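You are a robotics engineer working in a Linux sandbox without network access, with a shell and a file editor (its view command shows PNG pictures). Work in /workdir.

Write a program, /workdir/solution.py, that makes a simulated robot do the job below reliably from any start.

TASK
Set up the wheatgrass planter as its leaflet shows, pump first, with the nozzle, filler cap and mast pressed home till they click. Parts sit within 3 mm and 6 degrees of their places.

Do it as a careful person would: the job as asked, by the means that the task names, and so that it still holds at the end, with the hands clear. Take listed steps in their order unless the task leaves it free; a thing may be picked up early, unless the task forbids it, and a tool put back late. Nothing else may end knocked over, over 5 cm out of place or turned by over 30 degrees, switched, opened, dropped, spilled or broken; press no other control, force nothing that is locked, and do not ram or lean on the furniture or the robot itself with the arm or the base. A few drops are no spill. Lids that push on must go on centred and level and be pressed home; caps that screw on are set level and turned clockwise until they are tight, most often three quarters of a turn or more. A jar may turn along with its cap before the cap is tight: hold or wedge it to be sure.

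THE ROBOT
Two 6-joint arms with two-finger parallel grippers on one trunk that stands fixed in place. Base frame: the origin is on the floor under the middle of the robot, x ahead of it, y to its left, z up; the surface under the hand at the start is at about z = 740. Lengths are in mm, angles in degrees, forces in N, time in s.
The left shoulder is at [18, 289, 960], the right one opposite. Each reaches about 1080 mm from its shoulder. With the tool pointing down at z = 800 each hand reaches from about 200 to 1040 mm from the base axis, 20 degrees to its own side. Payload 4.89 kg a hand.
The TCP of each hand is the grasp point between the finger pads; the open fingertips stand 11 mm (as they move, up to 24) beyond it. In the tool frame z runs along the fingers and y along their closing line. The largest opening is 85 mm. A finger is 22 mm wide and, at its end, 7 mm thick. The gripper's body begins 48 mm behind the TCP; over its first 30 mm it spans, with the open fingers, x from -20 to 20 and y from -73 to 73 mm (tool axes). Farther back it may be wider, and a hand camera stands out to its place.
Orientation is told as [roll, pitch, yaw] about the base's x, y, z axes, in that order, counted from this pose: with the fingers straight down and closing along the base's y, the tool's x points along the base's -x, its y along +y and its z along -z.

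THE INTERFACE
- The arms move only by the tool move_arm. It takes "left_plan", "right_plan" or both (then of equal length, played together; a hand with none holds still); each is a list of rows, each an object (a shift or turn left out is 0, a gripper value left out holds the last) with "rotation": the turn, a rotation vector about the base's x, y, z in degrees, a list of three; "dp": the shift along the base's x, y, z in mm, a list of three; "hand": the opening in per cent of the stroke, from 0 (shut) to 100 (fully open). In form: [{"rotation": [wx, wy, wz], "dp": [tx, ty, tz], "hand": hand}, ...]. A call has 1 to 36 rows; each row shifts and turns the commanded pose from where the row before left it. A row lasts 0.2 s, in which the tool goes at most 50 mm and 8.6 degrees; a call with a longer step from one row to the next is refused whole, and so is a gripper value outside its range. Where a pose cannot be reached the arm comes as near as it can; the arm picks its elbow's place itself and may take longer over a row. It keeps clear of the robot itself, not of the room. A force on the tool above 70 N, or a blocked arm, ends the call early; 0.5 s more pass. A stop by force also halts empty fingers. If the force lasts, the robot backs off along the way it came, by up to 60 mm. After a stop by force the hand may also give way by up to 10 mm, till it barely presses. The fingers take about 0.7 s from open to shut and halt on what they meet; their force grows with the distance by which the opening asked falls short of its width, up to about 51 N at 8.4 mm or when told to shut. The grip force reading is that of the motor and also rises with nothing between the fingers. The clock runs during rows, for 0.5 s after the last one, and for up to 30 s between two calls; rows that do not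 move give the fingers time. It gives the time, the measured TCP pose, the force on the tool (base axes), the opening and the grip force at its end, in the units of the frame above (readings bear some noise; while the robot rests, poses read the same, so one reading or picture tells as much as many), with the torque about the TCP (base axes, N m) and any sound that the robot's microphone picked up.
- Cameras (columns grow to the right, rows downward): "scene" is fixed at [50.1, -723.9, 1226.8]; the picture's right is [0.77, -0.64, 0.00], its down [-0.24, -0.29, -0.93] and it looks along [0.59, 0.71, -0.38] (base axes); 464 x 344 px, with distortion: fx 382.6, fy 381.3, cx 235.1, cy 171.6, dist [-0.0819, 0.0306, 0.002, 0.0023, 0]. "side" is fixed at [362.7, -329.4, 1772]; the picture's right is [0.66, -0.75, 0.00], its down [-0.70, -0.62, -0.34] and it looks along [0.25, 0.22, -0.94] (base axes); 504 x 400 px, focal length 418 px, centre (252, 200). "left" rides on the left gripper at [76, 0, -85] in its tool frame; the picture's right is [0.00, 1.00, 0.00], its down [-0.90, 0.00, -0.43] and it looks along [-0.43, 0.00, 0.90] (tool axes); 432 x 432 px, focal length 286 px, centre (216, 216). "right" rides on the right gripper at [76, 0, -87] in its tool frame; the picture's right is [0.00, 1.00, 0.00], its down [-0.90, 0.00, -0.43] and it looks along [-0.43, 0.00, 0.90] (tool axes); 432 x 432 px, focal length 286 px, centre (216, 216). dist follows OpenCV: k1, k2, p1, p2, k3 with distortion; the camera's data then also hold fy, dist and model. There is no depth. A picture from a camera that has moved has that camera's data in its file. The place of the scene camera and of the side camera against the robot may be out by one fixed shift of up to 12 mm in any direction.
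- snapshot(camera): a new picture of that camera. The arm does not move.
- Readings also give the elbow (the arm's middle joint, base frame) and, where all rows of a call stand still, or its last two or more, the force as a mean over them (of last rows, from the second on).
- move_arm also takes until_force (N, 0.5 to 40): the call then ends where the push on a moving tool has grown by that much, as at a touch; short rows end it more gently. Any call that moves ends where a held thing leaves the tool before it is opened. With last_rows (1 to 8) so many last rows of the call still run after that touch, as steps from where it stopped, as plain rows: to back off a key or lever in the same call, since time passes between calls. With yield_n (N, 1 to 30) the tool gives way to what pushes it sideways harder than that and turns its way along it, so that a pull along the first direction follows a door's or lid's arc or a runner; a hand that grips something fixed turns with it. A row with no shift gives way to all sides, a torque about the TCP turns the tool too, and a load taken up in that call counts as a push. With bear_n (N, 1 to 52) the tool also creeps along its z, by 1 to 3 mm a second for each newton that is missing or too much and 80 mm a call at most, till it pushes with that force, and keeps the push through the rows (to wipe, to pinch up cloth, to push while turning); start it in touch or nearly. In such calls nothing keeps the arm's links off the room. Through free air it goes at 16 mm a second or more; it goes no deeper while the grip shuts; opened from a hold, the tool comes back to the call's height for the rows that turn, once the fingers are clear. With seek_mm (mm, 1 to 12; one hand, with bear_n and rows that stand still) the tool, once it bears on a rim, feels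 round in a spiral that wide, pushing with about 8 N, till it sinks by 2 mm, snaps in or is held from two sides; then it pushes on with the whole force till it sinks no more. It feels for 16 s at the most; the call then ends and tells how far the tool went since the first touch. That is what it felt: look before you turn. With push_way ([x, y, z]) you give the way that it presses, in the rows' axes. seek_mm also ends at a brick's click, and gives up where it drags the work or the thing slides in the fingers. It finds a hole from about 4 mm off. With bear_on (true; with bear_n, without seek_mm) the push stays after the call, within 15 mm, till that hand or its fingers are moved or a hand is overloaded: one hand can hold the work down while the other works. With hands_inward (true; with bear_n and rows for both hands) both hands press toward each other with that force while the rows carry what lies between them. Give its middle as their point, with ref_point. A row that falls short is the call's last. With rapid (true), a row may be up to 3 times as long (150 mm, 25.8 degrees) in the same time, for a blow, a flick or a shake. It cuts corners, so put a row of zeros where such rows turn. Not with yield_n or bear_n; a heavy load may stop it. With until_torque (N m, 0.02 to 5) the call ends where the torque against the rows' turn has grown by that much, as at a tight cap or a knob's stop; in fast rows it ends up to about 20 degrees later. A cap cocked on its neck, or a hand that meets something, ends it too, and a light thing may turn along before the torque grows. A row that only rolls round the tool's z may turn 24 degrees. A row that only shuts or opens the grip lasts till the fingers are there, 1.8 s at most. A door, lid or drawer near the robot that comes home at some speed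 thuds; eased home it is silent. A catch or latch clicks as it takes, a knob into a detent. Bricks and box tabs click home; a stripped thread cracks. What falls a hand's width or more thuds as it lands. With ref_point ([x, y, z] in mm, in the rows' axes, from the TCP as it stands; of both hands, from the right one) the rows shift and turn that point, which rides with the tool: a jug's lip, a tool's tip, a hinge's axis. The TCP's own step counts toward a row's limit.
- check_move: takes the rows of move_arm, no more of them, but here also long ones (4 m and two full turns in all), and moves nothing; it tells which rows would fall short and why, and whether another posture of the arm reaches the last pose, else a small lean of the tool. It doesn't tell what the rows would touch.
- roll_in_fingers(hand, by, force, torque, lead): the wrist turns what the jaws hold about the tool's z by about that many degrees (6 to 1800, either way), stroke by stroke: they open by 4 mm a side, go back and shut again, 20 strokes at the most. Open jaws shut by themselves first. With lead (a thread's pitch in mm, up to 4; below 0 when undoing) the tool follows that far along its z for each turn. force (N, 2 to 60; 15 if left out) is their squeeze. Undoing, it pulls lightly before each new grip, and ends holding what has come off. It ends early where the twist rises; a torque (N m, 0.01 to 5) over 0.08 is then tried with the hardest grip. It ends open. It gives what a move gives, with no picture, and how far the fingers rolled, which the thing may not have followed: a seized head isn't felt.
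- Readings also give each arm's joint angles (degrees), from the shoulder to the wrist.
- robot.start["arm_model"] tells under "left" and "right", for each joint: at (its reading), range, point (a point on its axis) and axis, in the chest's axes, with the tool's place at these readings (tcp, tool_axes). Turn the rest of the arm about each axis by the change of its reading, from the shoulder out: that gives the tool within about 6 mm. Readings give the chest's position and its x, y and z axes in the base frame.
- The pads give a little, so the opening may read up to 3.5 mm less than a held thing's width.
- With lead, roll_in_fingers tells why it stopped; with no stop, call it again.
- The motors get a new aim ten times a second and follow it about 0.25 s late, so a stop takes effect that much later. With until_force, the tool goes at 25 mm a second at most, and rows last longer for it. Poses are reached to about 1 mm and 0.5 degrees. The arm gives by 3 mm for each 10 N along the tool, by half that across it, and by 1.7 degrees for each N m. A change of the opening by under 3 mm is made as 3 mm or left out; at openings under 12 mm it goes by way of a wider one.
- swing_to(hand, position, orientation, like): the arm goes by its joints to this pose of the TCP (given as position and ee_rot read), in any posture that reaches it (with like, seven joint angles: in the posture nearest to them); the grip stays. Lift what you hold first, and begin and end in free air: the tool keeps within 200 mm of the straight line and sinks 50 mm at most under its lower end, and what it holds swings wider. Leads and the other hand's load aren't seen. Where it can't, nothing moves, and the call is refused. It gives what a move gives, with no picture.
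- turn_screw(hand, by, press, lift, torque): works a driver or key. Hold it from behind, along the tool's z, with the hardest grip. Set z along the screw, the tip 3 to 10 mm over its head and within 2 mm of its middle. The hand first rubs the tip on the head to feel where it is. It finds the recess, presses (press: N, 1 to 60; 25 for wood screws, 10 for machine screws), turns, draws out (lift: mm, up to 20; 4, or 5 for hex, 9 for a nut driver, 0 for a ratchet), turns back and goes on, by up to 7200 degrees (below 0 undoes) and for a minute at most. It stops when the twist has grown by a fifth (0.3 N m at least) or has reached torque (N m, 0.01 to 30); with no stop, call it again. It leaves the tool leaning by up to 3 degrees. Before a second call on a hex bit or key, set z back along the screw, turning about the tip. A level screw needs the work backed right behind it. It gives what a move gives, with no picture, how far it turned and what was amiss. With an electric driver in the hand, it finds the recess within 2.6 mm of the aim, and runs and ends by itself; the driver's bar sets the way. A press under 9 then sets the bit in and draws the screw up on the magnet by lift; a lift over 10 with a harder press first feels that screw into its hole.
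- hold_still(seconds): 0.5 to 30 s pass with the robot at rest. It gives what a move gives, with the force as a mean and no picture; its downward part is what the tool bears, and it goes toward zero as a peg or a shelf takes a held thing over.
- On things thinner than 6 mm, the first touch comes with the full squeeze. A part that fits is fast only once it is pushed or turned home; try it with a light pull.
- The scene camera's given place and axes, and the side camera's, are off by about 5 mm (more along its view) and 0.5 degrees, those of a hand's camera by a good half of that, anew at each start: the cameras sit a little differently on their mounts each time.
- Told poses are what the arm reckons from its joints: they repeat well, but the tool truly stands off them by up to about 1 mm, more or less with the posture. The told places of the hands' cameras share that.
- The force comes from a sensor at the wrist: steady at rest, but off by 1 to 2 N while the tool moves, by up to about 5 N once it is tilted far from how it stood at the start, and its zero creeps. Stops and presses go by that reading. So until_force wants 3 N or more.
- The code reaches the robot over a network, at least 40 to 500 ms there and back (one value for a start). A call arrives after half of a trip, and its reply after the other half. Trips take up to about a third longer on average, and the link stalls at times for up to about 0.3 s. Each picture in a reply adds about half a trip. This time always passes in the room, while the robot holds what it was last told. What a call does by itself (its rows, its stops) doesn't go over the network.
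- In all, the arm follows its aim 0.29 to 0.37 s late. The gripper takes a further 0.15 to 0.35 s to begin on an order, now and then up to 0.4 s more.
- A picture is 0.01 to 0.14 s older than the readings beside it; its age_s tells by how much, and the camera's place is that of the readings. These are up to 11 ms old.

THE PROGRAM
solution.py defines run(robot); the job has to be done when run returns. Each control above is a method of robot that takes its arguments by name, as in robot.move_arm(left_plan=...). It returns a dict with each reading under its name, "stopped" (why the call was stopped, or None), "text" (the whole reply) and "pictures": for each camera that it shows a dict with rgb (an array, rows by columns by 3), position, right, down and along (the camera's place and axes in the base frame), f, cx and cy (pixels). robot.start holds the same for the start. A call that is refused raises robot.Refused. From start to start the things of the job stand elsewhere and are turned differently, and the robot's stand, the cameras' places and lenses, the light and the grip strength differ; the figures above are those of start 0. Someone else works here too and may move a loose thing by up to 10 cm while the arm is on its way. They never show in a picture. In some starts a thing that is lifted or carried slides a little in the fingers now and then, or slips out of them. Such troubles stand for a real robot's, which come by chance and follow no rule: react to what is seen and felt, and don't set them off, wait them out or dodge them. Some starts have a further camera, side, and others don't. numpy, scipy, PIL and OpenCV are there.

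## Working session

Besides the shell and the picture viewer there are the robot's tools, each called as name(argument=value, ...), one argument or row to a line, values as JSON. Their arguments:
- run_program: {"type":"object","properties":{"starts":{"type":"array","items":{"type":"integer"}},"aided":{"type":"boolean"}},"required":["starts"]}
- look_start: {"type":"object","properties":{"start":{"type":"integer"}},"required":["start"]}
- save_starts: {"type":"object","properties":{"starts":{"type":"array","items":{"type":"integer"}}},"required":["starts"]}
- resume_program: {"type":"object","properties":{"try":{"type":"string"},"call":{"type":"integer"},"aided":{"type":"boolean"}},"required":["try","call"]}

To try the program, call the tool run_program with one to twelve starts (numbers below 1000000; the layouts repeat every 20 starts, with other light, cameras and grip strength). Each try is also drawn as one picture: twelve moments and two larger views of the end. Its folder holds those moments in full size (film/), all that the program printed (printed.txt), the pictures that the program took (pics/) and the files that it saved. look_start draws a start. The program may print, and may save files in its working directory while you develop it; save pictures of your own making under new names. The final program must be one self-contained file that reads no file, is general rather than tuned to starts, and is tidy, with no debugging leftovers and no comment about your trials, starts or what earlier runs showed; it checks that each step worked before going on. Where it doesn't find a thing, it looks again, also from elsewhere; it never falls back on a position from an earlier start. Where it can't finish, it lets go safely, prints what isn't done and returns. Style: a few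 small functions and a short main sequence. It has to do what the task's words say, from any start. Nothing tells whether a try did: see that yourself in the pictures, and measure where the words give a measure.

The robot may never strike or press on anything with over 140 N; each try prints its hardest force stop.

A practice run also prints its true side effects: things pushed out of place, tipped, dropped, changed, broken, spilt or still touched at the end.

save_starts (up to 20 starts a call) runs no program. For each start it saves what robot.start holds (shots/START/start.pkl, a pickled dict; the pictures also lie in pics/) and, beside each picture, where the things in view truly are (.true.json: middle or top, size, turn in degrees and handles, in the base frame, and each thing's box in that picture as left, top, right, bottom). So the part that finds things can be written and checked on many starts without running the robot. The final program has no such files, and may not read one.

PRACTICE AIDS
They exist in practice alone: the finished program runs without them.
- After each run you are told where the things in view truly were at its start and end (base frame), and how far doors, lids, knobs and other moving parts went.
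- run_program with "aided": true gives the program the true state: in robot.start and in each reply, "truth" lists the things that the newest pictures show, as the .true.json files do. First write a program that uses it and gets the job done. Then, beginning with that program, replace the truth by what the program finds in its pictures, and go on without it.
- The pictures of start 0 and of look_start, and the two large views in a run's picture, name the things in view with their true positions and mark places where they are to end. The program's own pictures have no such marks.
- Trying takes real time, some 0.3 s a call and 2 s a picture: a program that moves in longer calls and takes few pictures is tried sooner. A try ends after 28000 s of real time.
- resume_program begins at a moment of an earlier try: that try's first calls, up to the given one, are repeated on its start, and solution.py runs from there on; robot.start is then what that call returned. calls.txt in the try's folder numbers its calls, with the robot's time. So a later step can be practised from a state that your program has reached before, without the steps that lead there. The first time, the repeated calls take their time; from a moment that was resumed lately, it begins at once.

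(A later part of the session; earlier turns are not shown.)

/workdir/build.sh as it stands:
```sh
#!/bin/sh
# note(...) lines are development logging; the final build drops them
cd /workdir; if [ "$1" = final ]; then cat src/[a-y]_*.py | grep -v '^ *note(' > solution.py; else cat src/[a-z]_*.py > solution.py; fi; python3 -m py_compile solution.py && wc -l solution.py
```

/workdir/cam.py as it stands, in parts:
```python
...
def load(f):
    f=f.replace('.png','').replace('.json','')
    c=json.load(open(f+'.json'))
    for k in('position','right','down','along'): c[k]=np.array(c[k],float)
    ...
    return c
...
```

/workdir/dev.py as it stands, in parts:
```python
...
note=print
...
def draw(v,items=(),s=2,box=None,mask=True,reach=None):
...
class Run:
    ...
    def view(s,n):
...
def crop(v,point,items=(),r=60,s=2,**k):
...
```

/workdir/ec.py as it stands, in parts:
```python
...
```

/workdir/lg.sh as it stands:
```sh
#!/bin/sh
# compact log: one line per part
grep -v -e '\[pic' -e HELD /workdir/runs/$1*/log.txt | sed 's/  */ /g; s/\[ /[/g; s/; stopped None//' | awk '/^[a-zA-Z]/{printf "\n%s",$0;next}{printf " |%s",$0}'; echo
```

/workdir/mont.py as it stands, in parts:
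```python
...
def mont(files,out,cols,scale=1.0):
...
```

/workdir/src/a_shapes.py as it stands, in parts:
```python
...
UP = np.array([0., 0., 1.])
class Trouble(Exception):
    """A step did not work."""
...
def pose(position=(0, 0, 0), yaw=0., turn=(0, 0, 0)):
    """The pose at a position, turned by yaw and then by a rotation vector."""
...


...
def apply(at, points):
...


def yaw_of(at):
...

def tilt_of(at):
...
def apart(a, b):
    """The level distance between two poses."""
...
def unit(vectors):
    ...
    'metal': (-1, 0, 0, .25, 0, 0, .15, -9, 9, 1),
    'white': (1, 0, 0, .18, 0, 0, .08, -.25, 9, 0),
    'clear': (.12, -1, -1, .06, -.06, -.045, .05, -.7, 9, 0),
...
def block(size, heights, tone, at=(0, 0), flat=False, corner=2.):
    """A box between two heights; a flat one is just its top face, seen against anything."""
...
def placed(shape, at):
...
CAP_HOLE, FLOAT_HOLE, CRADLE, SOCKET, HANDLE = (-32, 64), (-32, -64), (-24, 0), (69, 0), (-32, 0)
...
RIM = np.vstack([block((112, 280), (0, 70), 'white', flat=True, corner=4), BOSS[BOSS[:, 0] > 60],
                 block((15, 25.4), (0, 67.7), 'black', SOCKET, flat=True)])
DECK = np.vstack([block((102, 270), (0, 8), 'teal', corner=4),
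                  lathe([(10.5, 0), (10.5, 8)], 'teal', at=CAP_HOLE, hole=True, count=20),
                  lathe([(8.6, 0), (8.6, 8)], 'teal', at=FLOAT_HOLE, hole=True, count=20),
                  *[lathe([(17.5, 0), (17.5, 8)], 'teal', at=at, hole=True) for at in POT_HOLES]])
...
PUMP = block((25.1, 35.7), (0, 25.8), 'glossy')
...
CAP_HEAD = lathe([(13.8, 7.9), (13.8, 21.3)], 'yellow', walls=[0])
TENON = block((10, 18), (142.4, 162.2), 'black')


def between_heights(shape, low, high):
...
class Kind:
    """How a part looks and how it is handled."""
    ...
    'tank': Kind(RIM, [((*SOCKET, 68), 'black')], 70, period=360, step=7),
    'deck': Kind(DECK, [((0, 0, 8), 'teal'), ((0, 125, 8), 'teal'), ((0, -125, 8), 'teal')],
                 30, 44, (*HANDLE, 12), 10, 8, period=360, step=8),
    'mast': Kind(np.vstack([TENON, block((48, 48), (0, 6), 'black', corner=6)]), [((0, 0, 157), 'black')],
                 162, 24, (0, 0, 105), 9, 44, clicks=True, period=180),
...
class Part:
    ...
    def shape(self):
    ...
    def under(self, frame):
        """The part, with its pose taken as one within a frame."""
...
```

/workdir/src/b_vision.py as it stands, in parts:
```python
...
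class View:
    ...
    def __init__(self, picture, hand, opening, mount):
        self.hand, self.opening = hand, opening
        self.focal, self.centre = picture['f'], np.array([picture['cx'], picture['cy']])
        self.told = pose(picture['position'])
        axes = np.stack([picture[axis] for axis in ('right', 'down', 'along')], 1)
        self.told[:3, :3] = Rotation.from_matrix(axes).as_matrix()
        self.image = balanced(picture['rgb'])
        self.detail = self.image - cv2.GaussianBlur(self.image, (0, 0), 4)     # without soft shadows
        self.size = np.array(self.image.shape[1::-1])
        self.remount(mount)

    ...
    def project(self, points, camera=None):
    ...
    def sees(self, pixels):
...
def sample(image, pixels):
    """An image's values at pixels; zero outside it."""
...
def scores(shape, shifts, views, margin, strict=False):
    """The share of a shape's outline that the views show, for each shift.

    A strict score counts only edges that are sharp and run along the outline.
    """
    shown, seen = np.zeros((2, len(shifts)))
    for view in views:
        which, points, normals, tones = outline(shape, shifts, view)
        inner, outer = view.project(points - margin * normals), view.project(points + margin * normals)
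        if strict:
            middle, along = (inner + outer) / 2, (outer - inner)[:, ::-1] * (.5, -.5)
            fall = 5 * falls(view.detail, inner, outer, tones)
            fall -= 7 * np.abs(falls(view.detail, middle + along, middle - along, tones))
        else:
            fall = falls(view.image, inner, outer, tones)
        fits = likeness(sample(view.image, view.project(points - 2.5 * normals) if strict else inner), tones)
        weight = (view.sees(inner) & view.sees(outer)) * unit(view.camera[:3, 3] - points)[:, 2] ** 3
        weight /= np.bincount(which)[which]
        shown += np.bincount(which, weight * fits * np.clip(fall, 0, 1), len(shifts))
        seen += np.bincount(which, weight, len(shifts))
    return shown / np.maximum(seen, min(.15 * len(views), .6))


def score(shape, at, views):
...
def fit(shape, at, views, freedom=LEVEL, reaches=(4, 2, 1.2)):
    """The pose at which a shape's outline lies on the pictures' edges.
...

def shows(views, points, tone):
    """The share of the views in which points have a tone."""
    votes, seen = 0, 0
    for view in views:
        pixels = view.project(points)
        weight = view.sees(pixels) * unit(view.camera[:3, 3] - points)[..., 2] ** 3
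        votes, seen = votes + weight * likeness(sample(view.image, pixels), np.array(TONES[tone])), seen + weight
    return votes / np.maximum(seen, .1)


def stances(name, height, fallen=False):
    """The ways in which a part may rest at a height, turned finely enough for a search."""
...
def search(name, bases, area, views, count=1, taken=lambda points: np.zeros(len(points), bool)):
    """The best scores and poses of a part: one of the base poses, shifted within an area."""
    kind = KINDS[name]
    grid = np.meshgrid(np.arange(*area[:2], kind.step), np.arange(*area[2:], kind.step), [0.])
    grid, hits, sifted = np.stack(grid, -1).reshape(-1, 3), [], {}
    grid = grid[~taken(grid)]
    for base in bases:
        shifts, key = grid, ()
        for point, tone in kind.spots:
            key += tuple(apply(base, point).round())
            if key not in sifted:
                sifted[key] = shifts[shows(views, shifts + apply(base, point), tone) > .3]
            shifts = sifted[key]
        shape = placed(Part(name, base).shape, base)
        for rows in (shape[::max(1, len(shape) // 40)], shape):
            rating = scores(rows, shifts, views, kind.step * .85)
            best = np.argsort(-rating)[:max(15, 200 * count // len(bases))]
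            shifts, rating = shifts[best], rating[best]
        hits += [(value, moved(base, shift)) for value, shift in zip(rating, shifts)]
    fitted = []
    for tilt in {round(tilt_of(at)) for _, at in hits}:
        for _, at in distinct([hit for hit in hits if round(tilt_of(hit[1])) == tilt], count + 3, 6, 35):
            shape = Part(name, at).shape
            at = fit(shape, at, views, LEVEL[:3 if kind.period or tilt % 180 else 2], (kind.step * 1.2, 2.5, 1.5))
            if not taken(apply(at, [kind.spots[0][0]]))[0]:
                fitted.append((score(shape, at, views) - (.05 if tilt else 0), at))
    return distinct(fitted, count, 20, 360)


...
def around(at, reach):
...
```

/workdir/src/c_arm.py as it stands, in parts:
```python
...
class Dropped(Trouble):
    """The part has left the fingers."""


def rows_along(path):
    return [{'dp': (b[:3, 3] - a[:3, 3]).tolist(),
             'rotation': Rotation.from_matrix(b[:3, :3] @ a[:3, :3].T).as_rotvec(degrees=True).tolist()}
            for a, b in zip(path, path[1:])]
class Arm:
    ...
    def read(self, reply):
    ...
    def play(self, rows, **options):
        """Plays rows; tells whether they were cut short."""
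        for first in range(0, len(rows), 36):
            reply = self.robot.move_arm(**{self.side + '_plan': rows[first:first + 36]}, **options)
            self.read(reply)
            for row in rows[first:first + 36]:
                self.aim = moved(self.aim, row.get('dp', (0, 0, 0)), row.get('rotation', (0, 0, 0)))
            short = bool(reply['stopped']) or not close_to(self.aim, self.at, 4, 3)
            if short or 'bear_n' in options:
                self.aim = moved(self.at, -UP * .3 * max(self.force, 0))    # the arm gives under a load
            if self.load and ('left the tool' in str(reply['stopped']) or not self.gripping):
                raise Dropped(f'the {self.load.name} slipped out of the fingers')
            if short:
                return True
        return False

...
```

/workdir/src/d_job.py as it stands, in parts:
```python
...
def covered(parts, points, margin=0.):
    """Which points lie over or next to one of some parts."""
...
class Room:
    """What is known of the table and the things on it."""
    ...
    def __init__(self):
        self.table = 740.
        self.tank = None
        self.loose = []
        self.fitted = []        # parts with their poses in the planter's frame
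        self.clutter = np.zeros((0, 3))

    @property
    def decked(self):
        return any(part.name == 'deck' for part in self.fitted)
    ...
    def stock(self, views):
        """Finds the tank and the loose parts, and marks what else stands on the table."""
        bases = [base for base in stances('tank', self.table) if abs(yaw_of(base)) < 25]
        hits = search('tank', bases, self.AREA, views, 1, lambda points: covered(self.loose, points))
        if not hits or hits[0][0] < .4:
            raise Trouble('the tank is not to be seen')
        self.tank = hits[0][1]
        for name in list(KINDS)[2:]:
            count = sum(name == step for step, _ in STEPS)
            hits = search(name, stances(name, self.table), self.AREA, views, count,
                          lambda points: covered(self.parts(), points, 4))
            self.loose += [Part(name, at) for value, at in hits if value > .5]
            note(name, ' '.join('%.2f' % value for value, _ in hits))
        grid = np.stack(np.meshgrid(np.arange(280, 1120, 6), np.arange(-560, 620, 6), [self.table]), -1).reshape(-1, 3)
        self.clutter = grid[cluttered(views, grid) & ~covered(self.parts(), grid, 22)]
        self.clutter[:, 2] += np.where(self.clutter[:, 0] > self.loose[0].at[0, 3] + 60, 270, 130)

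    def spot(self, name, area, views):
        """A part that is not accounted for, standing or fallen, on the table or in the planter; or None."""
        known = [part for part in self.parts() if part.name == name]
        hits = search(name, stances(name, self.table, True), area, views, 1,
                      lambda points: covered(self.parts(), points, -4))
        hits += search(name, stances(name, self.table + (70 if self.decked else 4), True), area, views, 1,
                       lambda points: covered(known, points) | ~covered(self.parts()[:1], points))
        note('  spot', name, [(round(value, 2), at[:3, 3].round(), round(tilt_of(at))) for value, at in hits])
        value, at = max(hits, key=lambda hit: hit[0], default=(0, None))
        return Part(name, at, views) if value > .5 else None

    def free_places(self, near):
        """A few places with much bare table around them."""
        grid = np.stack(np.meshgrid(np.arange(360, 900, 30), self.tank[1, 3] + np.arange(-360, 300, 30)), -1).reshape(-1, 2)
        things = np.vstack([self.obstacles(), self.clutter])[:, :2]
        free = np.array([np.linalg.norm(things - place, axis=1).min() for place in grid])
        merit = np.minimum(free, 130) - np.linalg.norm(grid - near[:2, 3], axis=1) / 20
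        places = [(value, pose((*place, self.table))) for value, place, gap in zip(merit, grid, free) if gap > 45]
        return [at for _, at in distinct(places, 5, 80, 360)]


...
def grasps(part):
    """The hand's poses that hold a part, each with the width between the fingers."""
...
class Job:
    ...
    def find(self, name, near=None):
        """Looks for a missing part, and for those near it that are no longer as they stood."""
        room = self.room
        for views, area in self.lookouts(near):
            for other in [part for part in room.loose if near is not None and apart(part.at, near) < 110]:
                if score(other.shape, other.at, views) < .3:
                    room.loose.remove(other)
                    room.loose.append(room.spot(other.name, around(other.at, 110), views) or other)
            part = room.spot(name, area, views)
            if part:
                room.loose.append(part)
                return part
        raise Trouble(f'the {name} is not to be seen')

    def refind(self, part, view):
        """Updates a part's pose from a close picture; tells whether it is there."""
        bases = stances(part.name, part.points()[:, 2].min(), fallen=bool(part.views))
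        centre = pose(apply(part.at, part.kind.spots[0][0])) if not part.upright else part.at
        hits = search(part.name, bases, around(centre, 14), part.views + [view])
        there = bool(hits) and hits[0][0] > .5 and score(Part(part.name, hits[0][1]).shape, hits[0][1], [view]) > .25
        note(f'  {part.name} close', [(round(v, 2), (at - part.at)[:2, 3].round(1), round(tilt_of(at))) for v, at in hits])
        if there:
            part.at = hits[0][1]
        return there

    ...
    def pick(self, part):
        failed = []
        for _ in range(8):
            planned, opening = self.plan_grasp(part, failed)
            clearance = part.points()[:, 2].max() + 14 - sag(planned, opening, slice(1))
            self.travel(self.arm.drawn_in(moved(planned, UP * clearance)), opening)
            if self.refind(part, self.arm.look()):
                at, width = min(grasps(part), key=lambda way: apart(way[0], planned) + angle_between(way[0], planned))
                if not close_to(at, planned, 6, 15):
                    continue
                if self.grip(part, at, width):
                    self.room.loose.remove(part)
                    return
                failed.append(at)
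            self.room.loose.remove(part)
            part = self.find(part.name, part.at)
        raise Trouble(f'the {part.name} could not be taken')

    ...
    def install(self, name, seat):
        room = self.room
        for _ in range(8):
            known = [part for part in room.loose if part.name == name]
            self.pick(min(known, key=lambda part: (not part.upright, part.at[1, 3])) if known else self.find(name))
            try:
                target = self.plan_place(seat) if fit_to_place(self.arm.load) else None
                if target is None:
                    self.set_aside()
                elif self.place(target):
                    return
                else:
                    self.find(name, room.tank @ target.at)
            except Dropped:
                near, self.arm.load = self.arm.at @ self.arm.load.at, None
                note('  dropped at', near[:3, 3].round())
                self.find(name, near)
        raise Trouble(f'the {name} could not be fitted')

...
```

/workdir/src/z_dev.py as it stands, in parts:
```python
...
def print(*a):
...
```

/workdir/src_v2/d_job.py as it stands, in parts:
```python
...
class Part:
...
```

View /workdir/v/a.png

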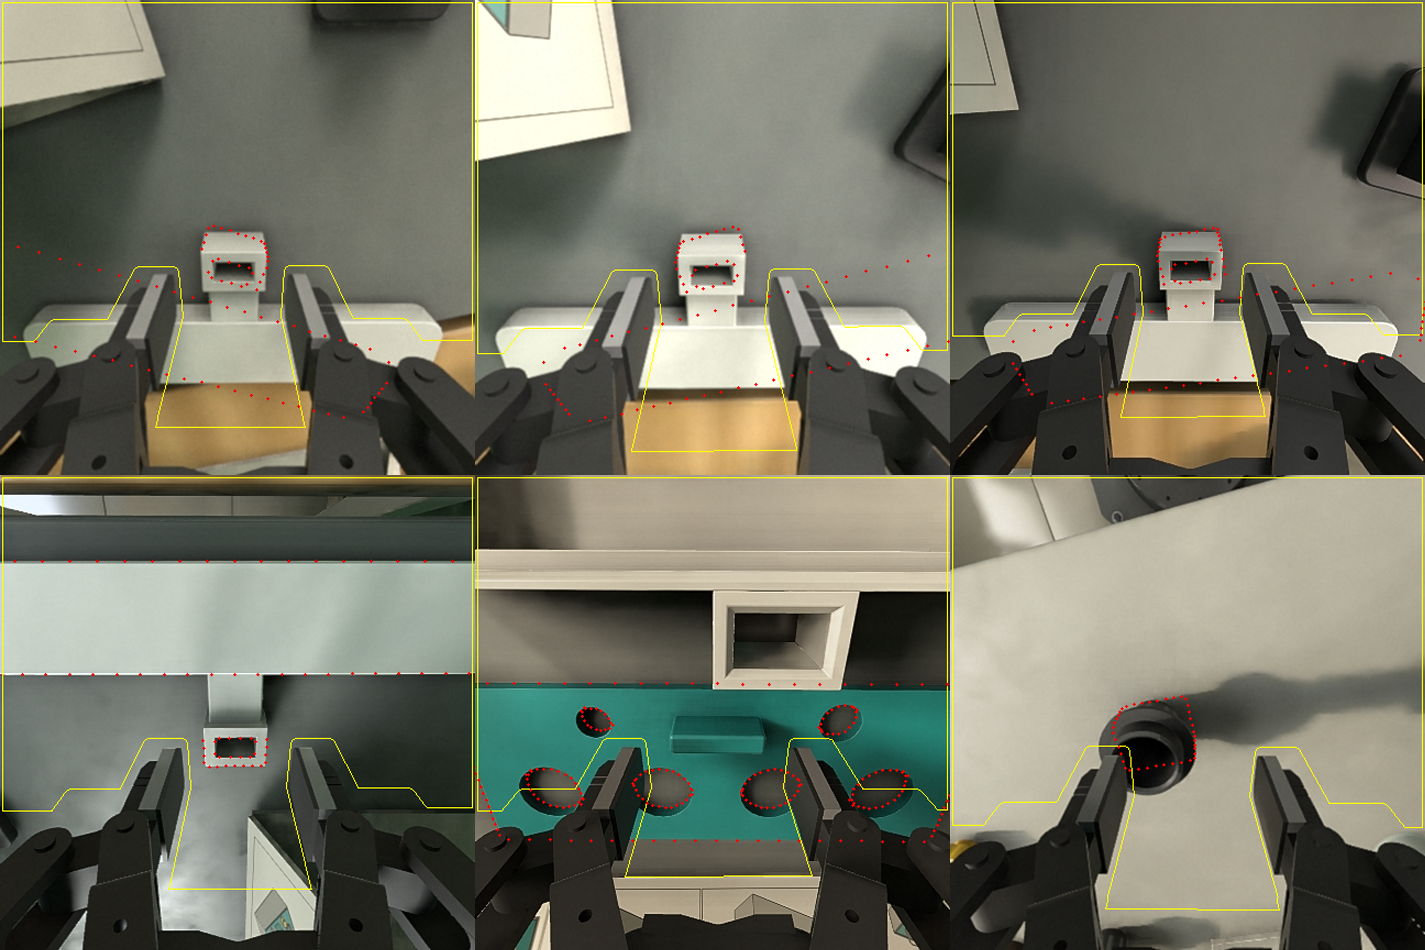

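```bash
cd /workdir && export OMP_NUM_THREADS=1 OPENBLAS_NUM_THREADS=1 && cat > ed.py <<'E'
A,B,C,D='src/a_shapes.py','src/b_vision.py','src/c_arm.py','src/d_job.py'
def sub(f,a,b):
    s=open(f).read(); assert s.count(a)==1,(f,s.count(a),a); open(f,'w').write(s.replace(a,b))
E
python3 - <<'E'
from ed import *
sub(B,'''def shows(views, points, tone):
    """The share of the views in which points have a tone."""''','''def shows(views, points, tone, unseen=0):
    """The share of the views in which points have a tone; unseen stands in where there is none."""''')
sub(B,"    return votes / np.maximum(seen, .1)\n","    return (votes + unseen * np.maximum(.1 - seen, 0)) / np.maximum(seen, .1)\n")
sub(B,"shifts + apply(base, point), tone) > .3]","shifts + apply(base, point), tone, len(key) > 3) > .3]")
sub(A,"Kind(DECK, [((0, 0, 8), 'teal'),","Kind(DECK, [((*HANDLE, 30), 'teal'),")
E
python3 ec.py | head -3; python3 ev.py
```

```text
deck 23 low: 27:70 0.67(9) 25:72 0.85(1) 26:77 0.88(0) 26:82 0.89(1) 26:72 0.89(1) | fallen: 
mast 4 low: 23:292 0.71(1) 21:349 0.74(0) 22:350 0.78(0) 29:265 0.79(0) | fallen: 
hood 5 low: 22:369 0.76(1) 21:368 0.78(1) 29:292 0.81(1) 29:280 0.84(1) 23:307 0.86(0) | fallen: 
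 21 tank 0.91/0.00   mast 0.67/0.00   hood 0.90/0.42   pot 0.87/0.00   pod 0.93/0.00   dome 0.76/0.39   float 0.97/0.21   cap 0.95/0.33   nozzle 0.97/0.17   pump 0.88/0.00   49s
 22 tank 0.81/0.00   mast 0.71/0.00   hood 0.86/0.44   pot 0.87/0.00   pod 0.92/0.00   dome 0.87/0.22   float 0.97/0.16   cap 0.90/0.14   nozzle 1.00/0.15   pump 0.80/0.50   40s
 23 tank 0.86/0.00   mast 0.75/0.00   hood 0.82/0.42   pot 0.81/0.44   pod 0.86/0.00   dome 0.88/0.31   float 0.97/0.28   cap 0.91/0.00   nozzle 0.99/0.06   pump 0.66/0.00   53s
 24 tank 0.87/0.00   mast 0.73/0.24   hood 0.85/0.22   pot 0.83/0.31   pod 0.88/0.24   dome 0.80/0.27   float 0.99/0.17   cap 0.00/0.23!! nozzle 0.94/0.18   pump 0.00/0.51!! 44s
 25 tank 0.78/0.25   mast 0.53/0.19   hood 0.83/0.42   pot 0.86/0.40   pod 0.89/0.27   dome 0.82/0.24   float 0.92/0.30   cap 0.94/0.00   nozzle 1.00/0.16   pump 0.91/0.23   51s
 26 tank 0.79/0.34   mast 0.75/0.00   hood 0.79/0.53   pot 0.74/0.00   pod 0.88/0.23   dome 0.81/0.27   float 0.98/0.24   cap 0.78/0.29   nozzle 1.00/0.19   pump 0.72/0.00   46s
 27 tank 0.89/0.00   mast 0.60/0.00   hood 0.91/0.24   pot 0.79/0.00   pod 0.92/0.00   dome 0.75/0.30   float 1.00/0.27   cap 0.90/0.20   nozzle 1.00/0.12   pump 0.81/0.47   46s
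 28 tank 0.88/0.00   mast 0.72/0.30   hood 0.88/0.51   pot 0.83/0.16   pod 0.85/0.45   dome 0.87/0.26   float 0.99/0.20   cap 0.91/0.29   nozzle 0.95/0.20   pump 0.78/0.45   46s
 29 tank 0.89/0.00   mast 0.80/0.30   hood 0.89/0.48   pot 0.89/0.32   pod 0.84/0.00   dome 0.66/0.33   float 0.96/0.24   cap 0.83/0.21   nozzle 1.00/0.21   pump 0.85/0.52   41s
 32 tank 0.65/0.25   mast 0.63/0.00   hood 0.84/0.44   pot 0.81/0.00   pod 0.69/0.00   dome 0.88/0.30   float 0.86/0.29   cap 0.89/0.00   nozzle 0.97/0.00   pump 0.75/0.29   55s
 33 tank 0.79/0.14   mast 0.64/0.00   hood 0.89/0.64   pot 0.85/0.25   pod 0.91/0.00   dome 0.83/0.28   float 0.95/0.20   cap 0.88/0.00   nozzle 0.95/0.00   pump 0.92/0.31   53s
```

```bash
cd /workdir && export OMP_NUM_THREADS=1 OPENBLAS_NUM_THREADS=1 && sed -i 's/for value, at in hits if value > .5\]/for value, at in hits if value > .4]/' src/d_job.py && cat > t17.py <<'E'
from dev import *
S=pickle.load(open('set.pkl','rb')); D=S[24]; R=Run(D['run']); views=[R.view(n) for n in D['sweep']]
T=[at for n,at in D['truth'] if n=='pump'][0]; print(T[:3,3],yaw_of(T))
at=fit(PUMP,T,views); print(at[:3,3],yaw_of(at),score(PUMP,at,views),shows(views,apply(T,[(0,0,13)]),'black'))
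for v,a in search('pump',stances('pump',D['table']),Room.AREA,views,3): print(round(v,2),a[:3,3].round(),round(yaw_of(a)))
for v,a in search('pump',stances('pump',D['table']),around(T,20),views,3): print(round(v,2),a[:3,3].round(),round(yaw_of(a)))
print([round(float(scores(placed(PUMP,T@pose(yaw=y)),np.zeros((1,3)),views,3.4)[0]),2) for y in range(0,180,22)])
vs=[v for v in views if v.sees(v.project(T[:3,3]))]
mont([crop(v,T[:3,3],[(PUMP,at)],40,4) for v in vs],'v/a.png',4)
E
python3 t17.py
```

```text
[ 572. -144.  740.] 77.0
[ 572.21468293 -144.69591949  740.        ] 76.52656861585444 0.7067208349633536 [1.]
0.76 [302. -75. 740.] 154
0.72 [ 572. -145.  740.] 77
[0.77, 0.68, 0.6, 0.62, 0.58, 0.57, 0.64, 0.68, 0.79]
```

View /workdir/v/a.png

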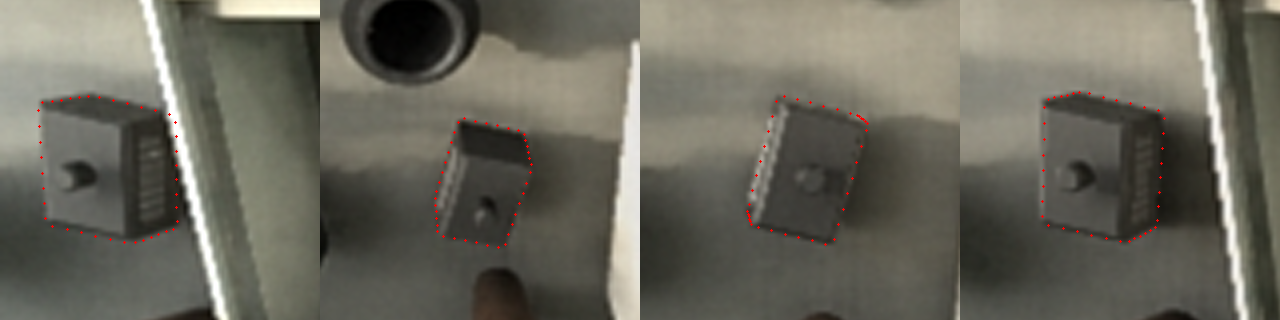

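```bash
cd /workdir && export OMP_NUM_THREADS=1 OPENBLAS_NUM_THREADS=1 && grep -n "value > .4" src/d_job.py && cat > t18.py <<'E'
from dev import *
S=pickle.load(open('set.pkl','rb')); D=S[24]; R=Run(D['run']); views=[R.view(n) for n in D['sweep']]
truth=D['truth']+[(n,at) for n,at in D['room'] if n in('mast','cap','nozzle','tank')]
parts=[Part(n,at) for n,at in truth if n!='pump']
_d=distinct
def distinct(hits,count,distance,angle):
    if distance==6:
        for v,a in _d(hits,14,distance,angle): print(round(float(v),2),a[:2,3].round(),round(yaw_of(a)),end=' | ')
    return _d(hits,count,distance,angle)
import dev; dev.distinct=distinct
for v,a in search('pump',stances('pump',D['table']),Room.AREA,views,1,lambda p:covered(parts,p,4)): print('\n',round(v,2),a[:3,3].round(),round(yaw_of(a)))
print([(n,at[:2,3].round()) for n,at in truth if apart(at,pose((572,-144,0)))<70])
E
python3 t18.py
```

```text
64:            self.loose += [Part(name, at) for value, at in hits if value > .4]
0.85 [ 586. -368.] 173 | 0.84 [314. -40.] 77 | 0.83 [ 586. -368.] 0 | 0.83 [318. -40.] 154 | 0.82 [314. -40.] 116 | 0.82 [310. -48.] 19 | 0.79 [314. -32.] 96 | 0.79 [ 570. -144.] 77 | 0.79 [310. -40.] 19 | 0.78 [314. -32.] 58 | 0.78 [310. -48.] 77 | 0.76 [ 502. -200.] 0 | 0.75 [ 570. -132.] 154 | 0.75 [ 570. -140.] 154 | 
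 0.51 [ 586. -367.  740.] 176
[('pump', array([ 572., -144.])), ('pod', array([ 629., -134.]))]
```

```bash
cd /workdir && export OMP_NUM_THREADS=1 OPENBLAS_NUM_THREADS=1 && python3 - <<'E'
from ed import *
sub(B,"== tilt], count + 3, 6, 35):","== tilt], count + 2 + len(views), 6, 35):")
E
python3 ev.py pump | tr '\n' ' '; ./lg.sh 012_start33 | tail -3; cat > t19.py <<'E'
from dev import *
R=Run('012_start33'); ns=list(R.V); print(ns[-16:])
print([ (t.get('name'),t) for t in R.calls[-2].get('truth',[]) if 'pot' in str(t)][:4])
E
python3 t19.py | cut -c1-1500
```

```text
 21 pump 0.88/0.45   10s  22 pump 0.80/0.50   7s  23 pump 0.69/0.41   9s  24 pump 0.71/0.51   11s  25 pump 0.91/0.40   9s  26 pump 0.72/0.31   9s  27 pump 0.81/0.47   8s  28 pump 0.78/0.45   10s  29 pump 0.85/0.60   8s  32 pump 0.75/0.33   10s  33 pump 0.92/0.39   10s pot (14, -96, 40) | pot close 0.74 shift [0.2 0.7] | held 0.67 0.67 -0.7 | planter 0.87 shift [-0.5 1. ] -0.1 | touch True [0.3 0.5 -0.2] | seated 0.98 [-0.7 1.6] | planter 0.86 shift [0.2 0.4] -0.0
pot (14, -32, 40) | pot close 0.92 shift [0.2 0.4] | [106 heard None; stopped stopped in row 6 (right hand): the held thing left the tool; the commanded pose is now the measured one] | dropped at [661. -114. 913.] | hunt pot [((0.41), ([639., -152.])), ((0.16), ([642., -131.]))] | hunt pot [((0.5), ([637., -153.])), ((0.25), ([631., 297.]))]
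Not done: the pot is not to be seen
[81, 86, 90, 95, 100, 102, 110, 112, 115, 117, 119, 121, 124, 126, 128, 130]
[('black net pot', {'name': 'black net pot', 'centre': [641.0, -153.0, 759.0], 'size': [46.0, 46.0, 43.0], 'yaw': -25.0, 'tilt': 72, 'foot_top_z': [727.0, 791.0]}), ('black net pot', {'name': 'black net pot', 'centre': [481.0, 6.0, 761.0], 'size': [46.0, 46.0, 43.0], 'yaw': 160.0, 'tilt': 0, 'foot_top_z': [740.0, 783.0]}), ('black net pot', {'name': 'black net pot', 'centre': [487.0, 83.0, 761.0], 'size': [46.0, 46.0, 43.0], 'yaw': 80.0, 'tilt': 0, 'foot_top_z': [740.0, 783.0]}), ('black net pot', {'name': 'black net pot', 'centre': [638.0, 5.0, 801.0], 'size': [46.0, 46.0, 43.0], 'yaw': 88.0, 'tilt': 0, 'foot_top_z': [780.0, 823.0]})]
```

```bash
cd /workdir && export OMP_NUM_THREADS=1 OPENBLAS_NUM_THREADS=1 && cat > t19.py <<'E'
from dev import *
R=Run('012_start33')
for ns,area in (((110,112),around(pose((661,-114,0)),160)),((115,117,119,121,124,126,128,130),Room.AREA)):
    views=[R.view(n) for n in ns]; room=Room(); room.table=R.p['table']; P=views[0].parts
    room.tank=[at for n,at in P if n=='tank'][0]
    for n,at in P:
        if n=='tank': continue
        if covered([Part('tank',room.tank)],at[None,:3,3])[0]: room.fitted.append(Part(n,np.linalg.inv(room.tank)@at))
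        else: room.loose.append(Part(n,at))
    t0=time.time(); p=room.spot('pot',area,views); print(time.time()-t0, apply(p.at,(0,0,21.5)).round(1))
    if len(ns)==2:
        mont([crop(v,p.at[:3,3],[(p.shape,p.at)],60,3) for v in views],'v/a.png',2)
        G=list(grasps(p)); print(len(G),[(round(tilt_of(a)),round(w,1),a[2,3].round(1)) for a,w in G[:24]])
E
python3 t19.py
```

```text
  spot pot [(np.float64(0.6), array([ 651., -134.,  752.]), 72), (np.float64(0.23), array([641.,   9., 822.]), 72)]
0.814471960067749 [ 641.1 -151.9  758.6]
44 [(53, np.float64(45.6), np.float64(780.0)), (48, np.float64(45.6), np.float64(771.4)), (43, np.float64(45.6), np.float64(772.3)), (38, np.float64(45.6), np.float64(773.1)), (33, np.float64(45.6), np.float64(773.9)), (28, np.float64(45.6), np.float64(774.5)), (23, np.float64(45.6), np.float64(775.1)), (18, np.float64(45.6), np.float64(775.5)), (13, np.float64(45.6), np.float64(775.8)), (8, np.float64(45.6), np.float64(776.1)), (3, np.float64(45.6), np.float64(776.2)), (2, np.float64(45.6), np.float64(776.2)), (7, np.float64(45.6), np.float64(776.1)), (12, np.float64(45.6), np.float64(775.9)), (17, np.float64(45.6), np.float64(775.6)), (22, np.float64(45.6), np.float64(775.2)), (27, np.float64(45.6), np.float64(774.6)), (32, np.float64(45.6), np.float64(774.0)), (37, np.float64(45.6), np.float64(773.3)), (42, np.float64(45.6), np.float64(772.5)), (47, np.float64(45.6), np.float64(771.6)), (52, np.float64(45.6), np.float64(770.6)), (52, np.float64(45.6), np.float64(778.0)), (47, np.float64(45.6), np.float64(771.6))]
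  spot pot [(np.float64(0.65), array([ 651., -134.,  752.]), 72), (np.float64(0.25), array([693., 132., 810.]), 0)]
10.653700351715088 [ 641.1 -152.3  758.6]
```

View /workdir/v/a.png

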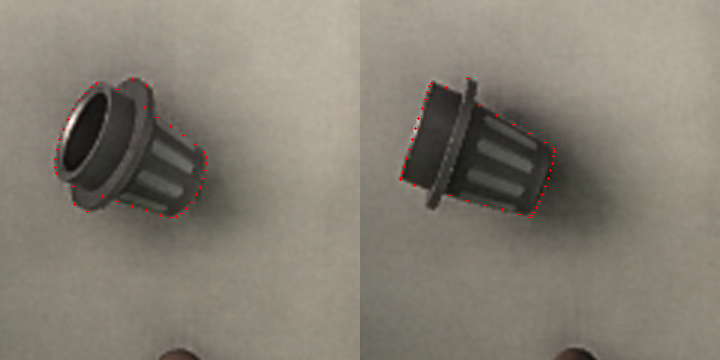

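```bash
cd /workdir && export OMP_NUM_THREADS=1 OPENBLAS_NUM_THREADS=1 && python3 - <<'E'
from ed import *
# drop bookkeeping
sub(C,'''    """The part has left the fingers."""
''','''    """The part has left the fingers."""

    def __init__(self, part):
        super().__init__(f'the {part.name} slipped out of the fingers')
        self.at = part.at
''')
sub(C,"""                raise Dropped(f'the {self.load.name} slipped out of the fingers')""",
"""                load, self.load = self.load, None
                raise Dropped(load.under(self.at))""")
sub(D,"""            except Dropped:
                near, self.arm.load = self.arm.at @ self.arm.load.at, None
                note('  dropped at', near[:3, 3].round())
                self.find(name, near)""","""            except Dropped as drop:
                note('  dropped at', drop.at[:3, 3].round())
                self.find(name, drop.at)""")
# ghosts
sub(D,"""        self.clutter = np.zeros((0, 3))

""","""        self.clutter = np.zeros((0, 3))
        self.ghosts = []        # what was taken for a part, but was not there when seen from near

""")
sub(D,"""                      lambda points: covered(self.parts(), points, -4))
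        hits +=""","""                      lambda points: covered(self.parts() + self.ghosts, points, -4))
        hits +=""")
sub(D,"return Part(name, at, views) if value > .5 else None","return Part(name, at, views) if value > .42 else None")
sub(D,"there = bool(hits) and hits[0][0] > .5 and","there = bool(hits) and hits[0][0] > .45 and")
sub(D,"""                room.loose.append(part)
                return part
        raise Trouble(f'the {name} is not to be seen')""","""                room.loose.append(part)
                return part
            if near is not None:
                room.ghosts.append(Part(name, near))
        raise Trouble(f'the {name} is not to be seen')""")
sub(D,"""                    self.room.loose.remove(part)
                    return
""","""                    self.room.take(part)
                    return
""")
sub(D,"""    def free_places(self, near):""","""    def take(self, part):
        self.loose.remove(part)
        self.ghosts = []
        if part.name == 'mast' and part.upright:
            self.clutter = np.vstack([self.clutter, apply(part.at, HOLDER[:, :3]) + UP * 32])

    def free_places(self, near):""")
sub(A,"TENON = block((10, 18), (142.4, 162.2), 'black')\n","TENON = block((10, 18), (142.4, 162.2), 'black')\nHOLDER = block((48, 48), (0, 6), 'black', corner=6)\n")
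sub(A,"np.vstack([TENON, block((48, 48), (0, 6), 'black', corner=6)])","np.vstack([TENON, HOLDER])")
# clipped pixels
sub(B,"""        self.size = np.array(self.image.shape[1::-1])
""","""        self.glare = (cv2.blur(picture['rgb'], (2, 2)).min(2) > 245).astype(np.uint8)
""")
sub(B,"""        weight = (view.sees(inner) & view.sees(outer)) * unit(view.camera[:3, 3] - points)[:, 2] ** 3
""","""        weight = (view.sees(inner) & view.sees(outer)) * unit(view.camera[:3, 3] - points)[:, 2] ** 3
        weight *= 1 - sample(view.glare, outer)
""")
E
grep -n "\.size" src/*.py; cat > t20.py <<'E'
from dev import *
R=Run('014_start30'); ns=list(R.V); views=[R.view(n) for n in ns[:4]+ns[8:12]]; room=Room(); room.table=R.p['table']
print([round(v.glare[:230].mean(),2) for v in views])
room.loose=[Part('deck',fit(DECK,pose((790,150,room.table)),views))]
room.stock(views); print(room.tank[:3,3]); print([(p.name,p.at[:2,3].round()) for p in room.loose])
E
python3 t20.py | sed 's/array//g; s/np.float64//g'
```

```text
src/b_vision.py:67:    count = pixels[..., 0].size
[(0.77), (0.61), (0.23), (0.7), (0.0), (0.05), (0.02), (0.09)]Traceback (most recent call last):
  File "/workdir/t20.py", line 5, in <module>
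    room.stock(views); print(room.tank[:3,3]); print([(p.name,p.at[:2,3].round()) for p in room.loose])
    ~~~~~~~~~~^^^^^^^
  File "solution", line 762, in stock
dev.Trouble: the tank is not to be seen
```

save_starts(
  starts=[120,121,122,123,124,125,126,127,128,129,130,131,132,133,134,135,136,137,138,139],
)

```text
shots/120: start.pkl, pics/000_scene.true.json, pics/000_right.true.json, pics/000_left.true.json, pics/000_side.true.json
shots/121: start.pkl, pics/000_scene.true.json, pics/000_right.true.json, pics/000_left.true.json, pics/000_side.true.json
shots/122: start.pkl, pics/000_scene.true.json, pics/000_right.true.json, pics/000_left.true.json, pics/000_side.true.json
shots/123: start.pkl, pics/000_scene.true.json, pics/000_right.true.json, pics/000_left.true.json, pics/000_side.true.json
shots/124: start.pkl, pics/000_scene.true.json, pics/000_right.true.json, pics/000_left.true.json, pics/000_side.true.json
shots/125: start.pkl, pics/000_scene.true.json, pics/000_right.true.json, pics/000_left.true.json, pics/000_side.true.json
shots/126: start.pkl, pics/000_scene.true.json, pics/000_right.true.json, pics/000_left.true.json, pics/000_side.true.json
shots/127: start.pkl, pics/000_scene.true.json, pics/000_right.true.json, pics/000_left.true.json, pics/000_side.true.json
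shots/128: start.pkl, pics/000_scene.true.json, pics/000_right.true.json, pics/000_left.true.json, pics/000_side.true.json
shots/129: start.pkl, pics/000_scene.true.json, pics/000_right.true.json, pics/000_left.true.json, pics/000_side.true.json
shots/130: start.pkl, pics/000_scene.true.json, pics/000_right.true.json, pics/000_left.true.json, pics/000_side.true.json
shots/131: start.pkl, pics/000_scene.true.json, pics/000_right.true.json, pics/000_left.true.json, pics/000_side.true.json
shots/132: start.pkl, pics/000_scene.true.json, pics/000_right.true.json, pics/000_left.true.json, pics/000_side.true.json
shots/133: start.pkl, pics/000_scene.true.json, pics/000_right.true.json, pics/000_left.true.json, pics/000_side.true.json
shots/134: start.pkl, pics/000_scene.true.json, pics/000_right.true.json, pics/000_left.true.json, pics/000_side.true.json
shots/135: start.pkl, pics/000_scene.true.json, pics/000_right.true.json, pics/000_left.true.json, pics/000_side.true.json
shots/136: start.pkl, pics/000_scene.true.json, pics/000_right.true.json, pics/000_left.true.json, pics/000_side.true.json
shots/137: start.pkl, pics/000_scene.true.json, pics/000_right.true.json, pics/000_left.true.json, pics/000_side.true.json
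shots/138: start.pkl, pics/000_scene.true.json, pics/000_right.true.json, pics/000_left.true.json, pics/000_side.true.json
shots/139: start.pkl, pics/000_scene.true.json, pics/000_right.true.json, pics/000_left.true.json, pics/000_side.true.json
```

save_starts(
  starts=[140,141,142,143,144,145,146,147,148,149,150,151,152,153,154,155,156,157,158,159],
)

```text
shots/140: start.pkl, pics/000_scene.true.json, pics/000_right.true.json, pics/000_left.true.json, pics/000_side.true.json
shots/141: start.pkl, pics/000_scene.true.json, pics/000_right.true.json, pics/000_left.true.json, pics/000_side.true.json
shots/142: start.pkl, pics/000_scene.true.json, pics/000_right.true.json, pics/000_left.true.json, pics/000_side.true.json
shots/143: start.pkl, pics/000_scene.true.json, pics/000_right.true.json, pics/000_left.true.json, pics/000_side.true.json
shots/144: start.pkl, pics/000_scene.true.json, pics/000_right.true.json, pics/000_left.true.json, pics/000_side.true.json
shots/145: start.pkl, pics/000_scene.true.json, pics/000_right.true.json, pics/000_left.true.json, pics/000_side.true.json
shots/146: start.pkl, pics/000_scene.true.json, pics/000_right.true.json, pics/000_left.true.json, pics/000_side.true.json
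shots/147: start.pkl, pics/000_scene.true.json, pics/000_right.true.json, pics/000_left.true.json, pics/000_side.true.json
shots/148: start.pkl, pics/000_scene.true.json, pics/000_right.true.json, pics/000_left.true.json, pics/000_side.true.json
shots/149: start.pkl, pics/000_scene.true.json, pics/000_right.true.json, pics/000_left.true.json, pics/000_side.true.json
shots/150: start.pkl, pics/000_scene.true.json, pics/000_right.true.json, pics/000_left.true.json, pics/000_side.true.json
shots/151: start.pkl, pics/000_scene.true.json, pics/000_right.true.json, pics/000_left.true.json, pics/000_side.true.json
shots/152: start.pkl, pics/000_scene.true.json, pics/000_right.true.json, pics/000_left.true.json, pics/000_side.true.json
shots/153: start.pkl, pics/000_scene.true.json, pics/000_right.true.json, pics/000_left.true.json, pics/000_side.true.json
shots/154: start.pkl, pics/000_scene.true.json, pics/000_right.true.json, pics/000_left.true.json, pics/000_side.true.json
shots/155: start.pkl, pics/000_scene.true.json, pics/000_right.true.json, pics/000_left.true.json, pics/000_side.true.json
shots/156: start.pkl, pics/000_scene.true.json, pics/000_right.true.json, pics/000_left.true.json, pics/000_side.true.json
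shots/157: start.pkl, pics/000_scene.true.json, pics/000_right.true.json, pics/000_left.true.json, pics/000_side.true.json
shots/158: start.pkl, pics/000_scene.true.json, pics/000_right.true.json, pics/000_left.true.json, pics/000_side.true.json
shots/159: start.pkl, pics/000_scene.true.json, pics/000_right.true.json, pics/000_left.true.json, pics/000_side.true.json
```

```bash
cd /workdir && export OMP_NUM_THREADS=1 OPENBLAS_NUM_THREADS=1 && cat > t15.py <<'E'
import glob,cv2,numpy as np,os
from mont import mont
ds=sorted(glob.glob('shots/*'),key=lambda d:int(d[6:]))+sorted(glob.glob('runs/012*'))
L=[]
for d in ds:
    for c in ('left','right'):
        f=glob.glob(d+'/pics/000_%s.png'%c)[0]
        im=cv2.imread(f)[:230]; g=im[...,1].astype(np.float32)
        noise=np.median(np.abs(g-cv2.GaussianBlur(g,(0,0),1.5)))/np.median(g)*100
        L.append((d.split('/')[-1]+c[0],int(np.median(g)),round(float((im.min(2)>245).mean()),2),round(float(noise),2),f))
print(len(L))
for k,rev in ((1,0),(2,1),(3,1)): print([x[:4] for x in sorted(L,key=lambda x:x[k],reverse=rev)[:6]])
pick=[x[4] for k,rev in ((1,0),(2,1),(3,1)) for x in sorted(L,key=lambda x:x[k],reverse=rev)[:4]]
mont(pick,'v/a.png',4,.7)
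E
python3 t15.py
```

```text
184
[('4l', 96, 0.0, 1.96), ('119r', 98, 0.0, 1.18), ('107l', 99, 0.0, 0.86), ('119l', 103, 0.0, 1.41), ('7l', 104, 0.0, 0.96), ('149l', 106, 0.0, 1.09)]
[('012_start30l', 255, 0.77, 0.23), ('2l', 163, 0.04, 0.72), ('3r', 139, 0.04, 0.67), ('11r', 183, 0.04, 0.86), ('12r', 168, 0.04, 0.74), ('115r', 192, 0.04, 0.74)]
[('4l', 96, 0.0, 1.96), ('157l', 119, 0.0, 1.74), ('104l', 120, 0.0, 1.71), ('117r', 114, 0.0, 1.54), ('114l', 113, 0.0, 1.53), ('118l', 130, 0.02, 1.51)]
```

View /workdir/v/a.png

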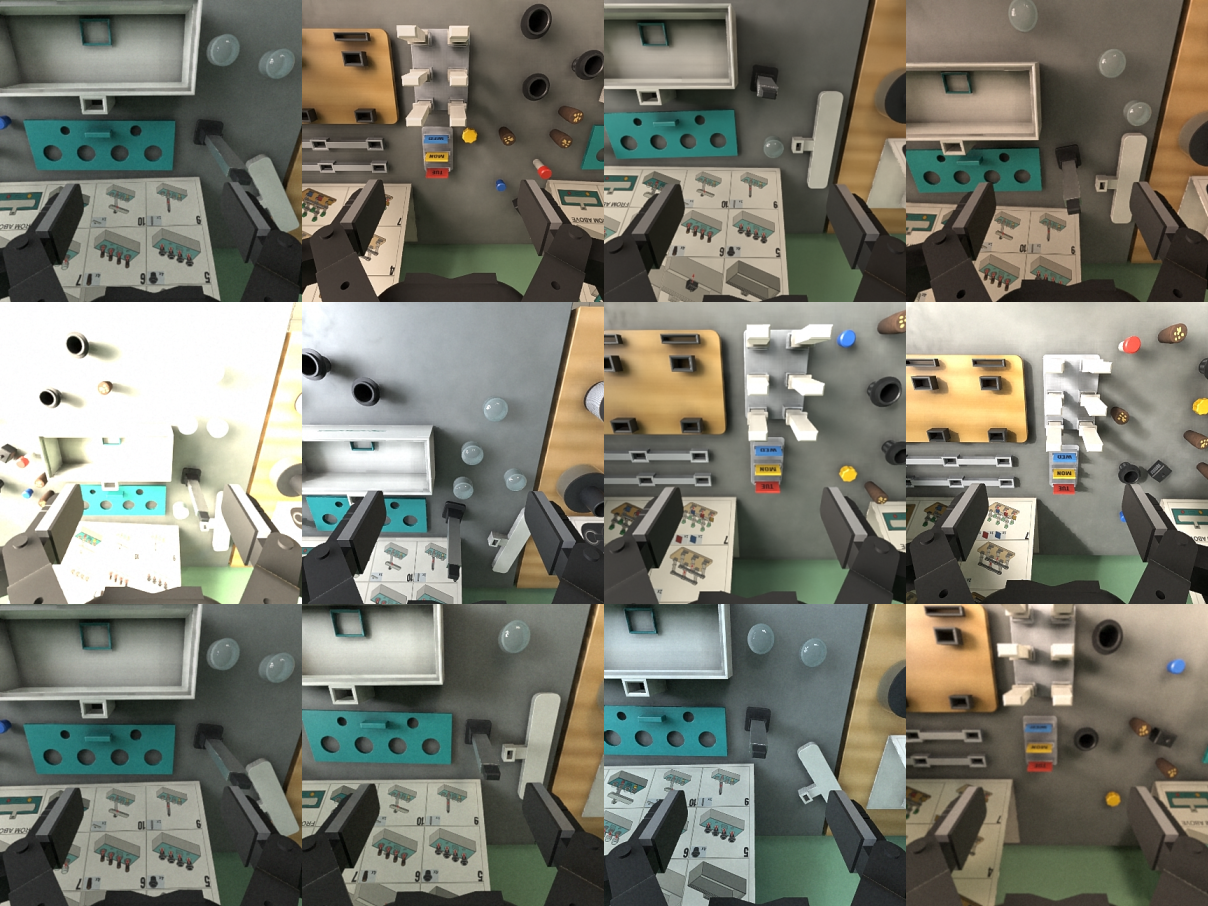

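```bash
cd /workdir && export OMP_NUM_THREADS=1 OPENBLAS_NUM_THREADS=1 && cat > t20.py <<'E'
from dev import *
R=Run('014_start30'); ns=list(R.V); views=[R.view(n) for n in ns[:4]+ns[8:12]]; room=Room(); room.table=R.p['table']
at=fit(RIM,pose((626,150,room.table)),views); print([round(float(score(RIM,at,[v])),2) for v in views],score(RIM,at,views))
room.loose=[Part('deck',fit(DECK,pose((790,150,room.table)),views))]
try: room.stock(views[4:]); print(room.tank[:3,3]); print([(p.name,p.at[:2,3].round()) for p in room.loose])
except Trouble as t: print(t)
mont([draw(views[7],[(RIM,at)],2,(200,80,432,280),reach=2),draw(views[3],[(RIM,at)],2,(130,100,432,280),reach=2)],'v/a.png',2)
E
python3 t20.py | sed 's/array//g; s/np.float64//g'
```

```text
[0.07, 0.0, 0.04, 0.07, 0.0, 0.0, 0.0, 0.31] 0.11493137623667189
the tank is not to be seen
```

View /workdir/v/a.png

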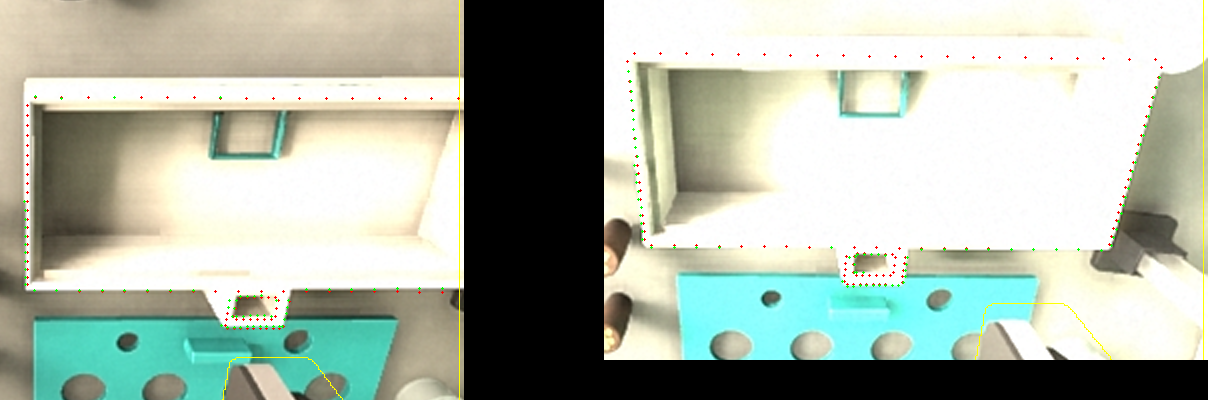

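```bash
cd /workdir && export OMP_NUM_THREADS=1 OPENBLAS_NUM_THREADS=1 && python3 - <<'E'
from ed import *
sub(A,"'white': (1, 0, 0, .18, 0, 0, .08,","'white': (1, 0, 0, .18, 0, 0, .18,")
E
sed -i 's/room.stock(views\[4:\])/room.stock(views)/' t20.py; python3 t20.py | sed 's/array//g; s/np.float64//g' | tr '\n' '|'; echo; python3 ev.py tank hood | tr '\n' ' '
```

```text
[0.8, 0.92, 0.47, 0.89, 0.0, 0.12, 0.0, 0.67] 0.8203268137729597|mast 0.56|hood 0.85|pot 1.00 0.89 0.84 0.36|pod 0.97 0.91 0.87 0.82|dome 0.37 0.36 0.29 0.27|float 0.75|cap 0.77|nozzle 0.98|pump 0.79|[625.74701414 149.91660981 739.61666912]|[('deck', ([791., 150.])), ('mast', ([711., 349.])), ('hood', ([872., 402.])), ('pot', ([ 432., -153.])), ('pot', ([ 732., -168.])), ('pot', ([502.,  34.])), ('pod', ([ 551., -137.])), ('pod', ([766., -33.])), ('pod', ([704., -27.])), ('pod', ([482., 152.])), ('float', ([648., -54.])), ('cap', ([ 754., -232.])), ('nozzle', ([762., -92.])), ('pump', ([ 639., -109.]))]|
 21 tank 0.92/0.24   hood 0.90/0.47   32s  22 tank 0.84/0.20   hood 0.87/0.44   26s  23 tank 0.88/0.41   hood 0.82/0.42   36s  24 tank 0.91/0.37   hood 0.85/0.48   23s  25 tank 0.81/0.25   hood 0.83/0.42   30s  26 tank 0.87/0.37   hood 0.80/0.54   27s  27 tank 0.91/0.40   hood 0.91/0.43   28s  28 tank 0.90/0.36   hood 0.88/0.51   28s  29 tank 0.90/0.36   hood 0.89/0.48   25s  32 tank 0.85/0.26   hood 0.86/0.45   32s  33 tank 0.86/0.19   hood 0.89/0.64   31s 
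```

```bash
cd /workdir && export OMP_NUM_THREADS=1 OPENBLAS_NUM_THREADS=1 && python3 - <<'E'
from ed import *
sub(B,"weight *= 1 - sample(view.glare, outer)","weight *= 1 - sample(view.glare, inner) * sample(view.glare, outer)")
E
python3 t20.py | sed 's/array//g; s/np.float64//g' | head -10| tr '\n' '|'; ./build.sh
```

```text
[0.72, 0.76, 0.49, 0.73, 0.0, 0.17, 0.0, 0.61] 0.6472206354695155|mast 0.57|hood 0.79|pot 1.00 0.89 0.68 0.45|pod 0.95 0.91 0.87 0.76|dome 0.36 0.36 0.29 0.27|float 0.75|cap 0.77|nozzle 0.98|pump 0.79|1281 solution.py
```

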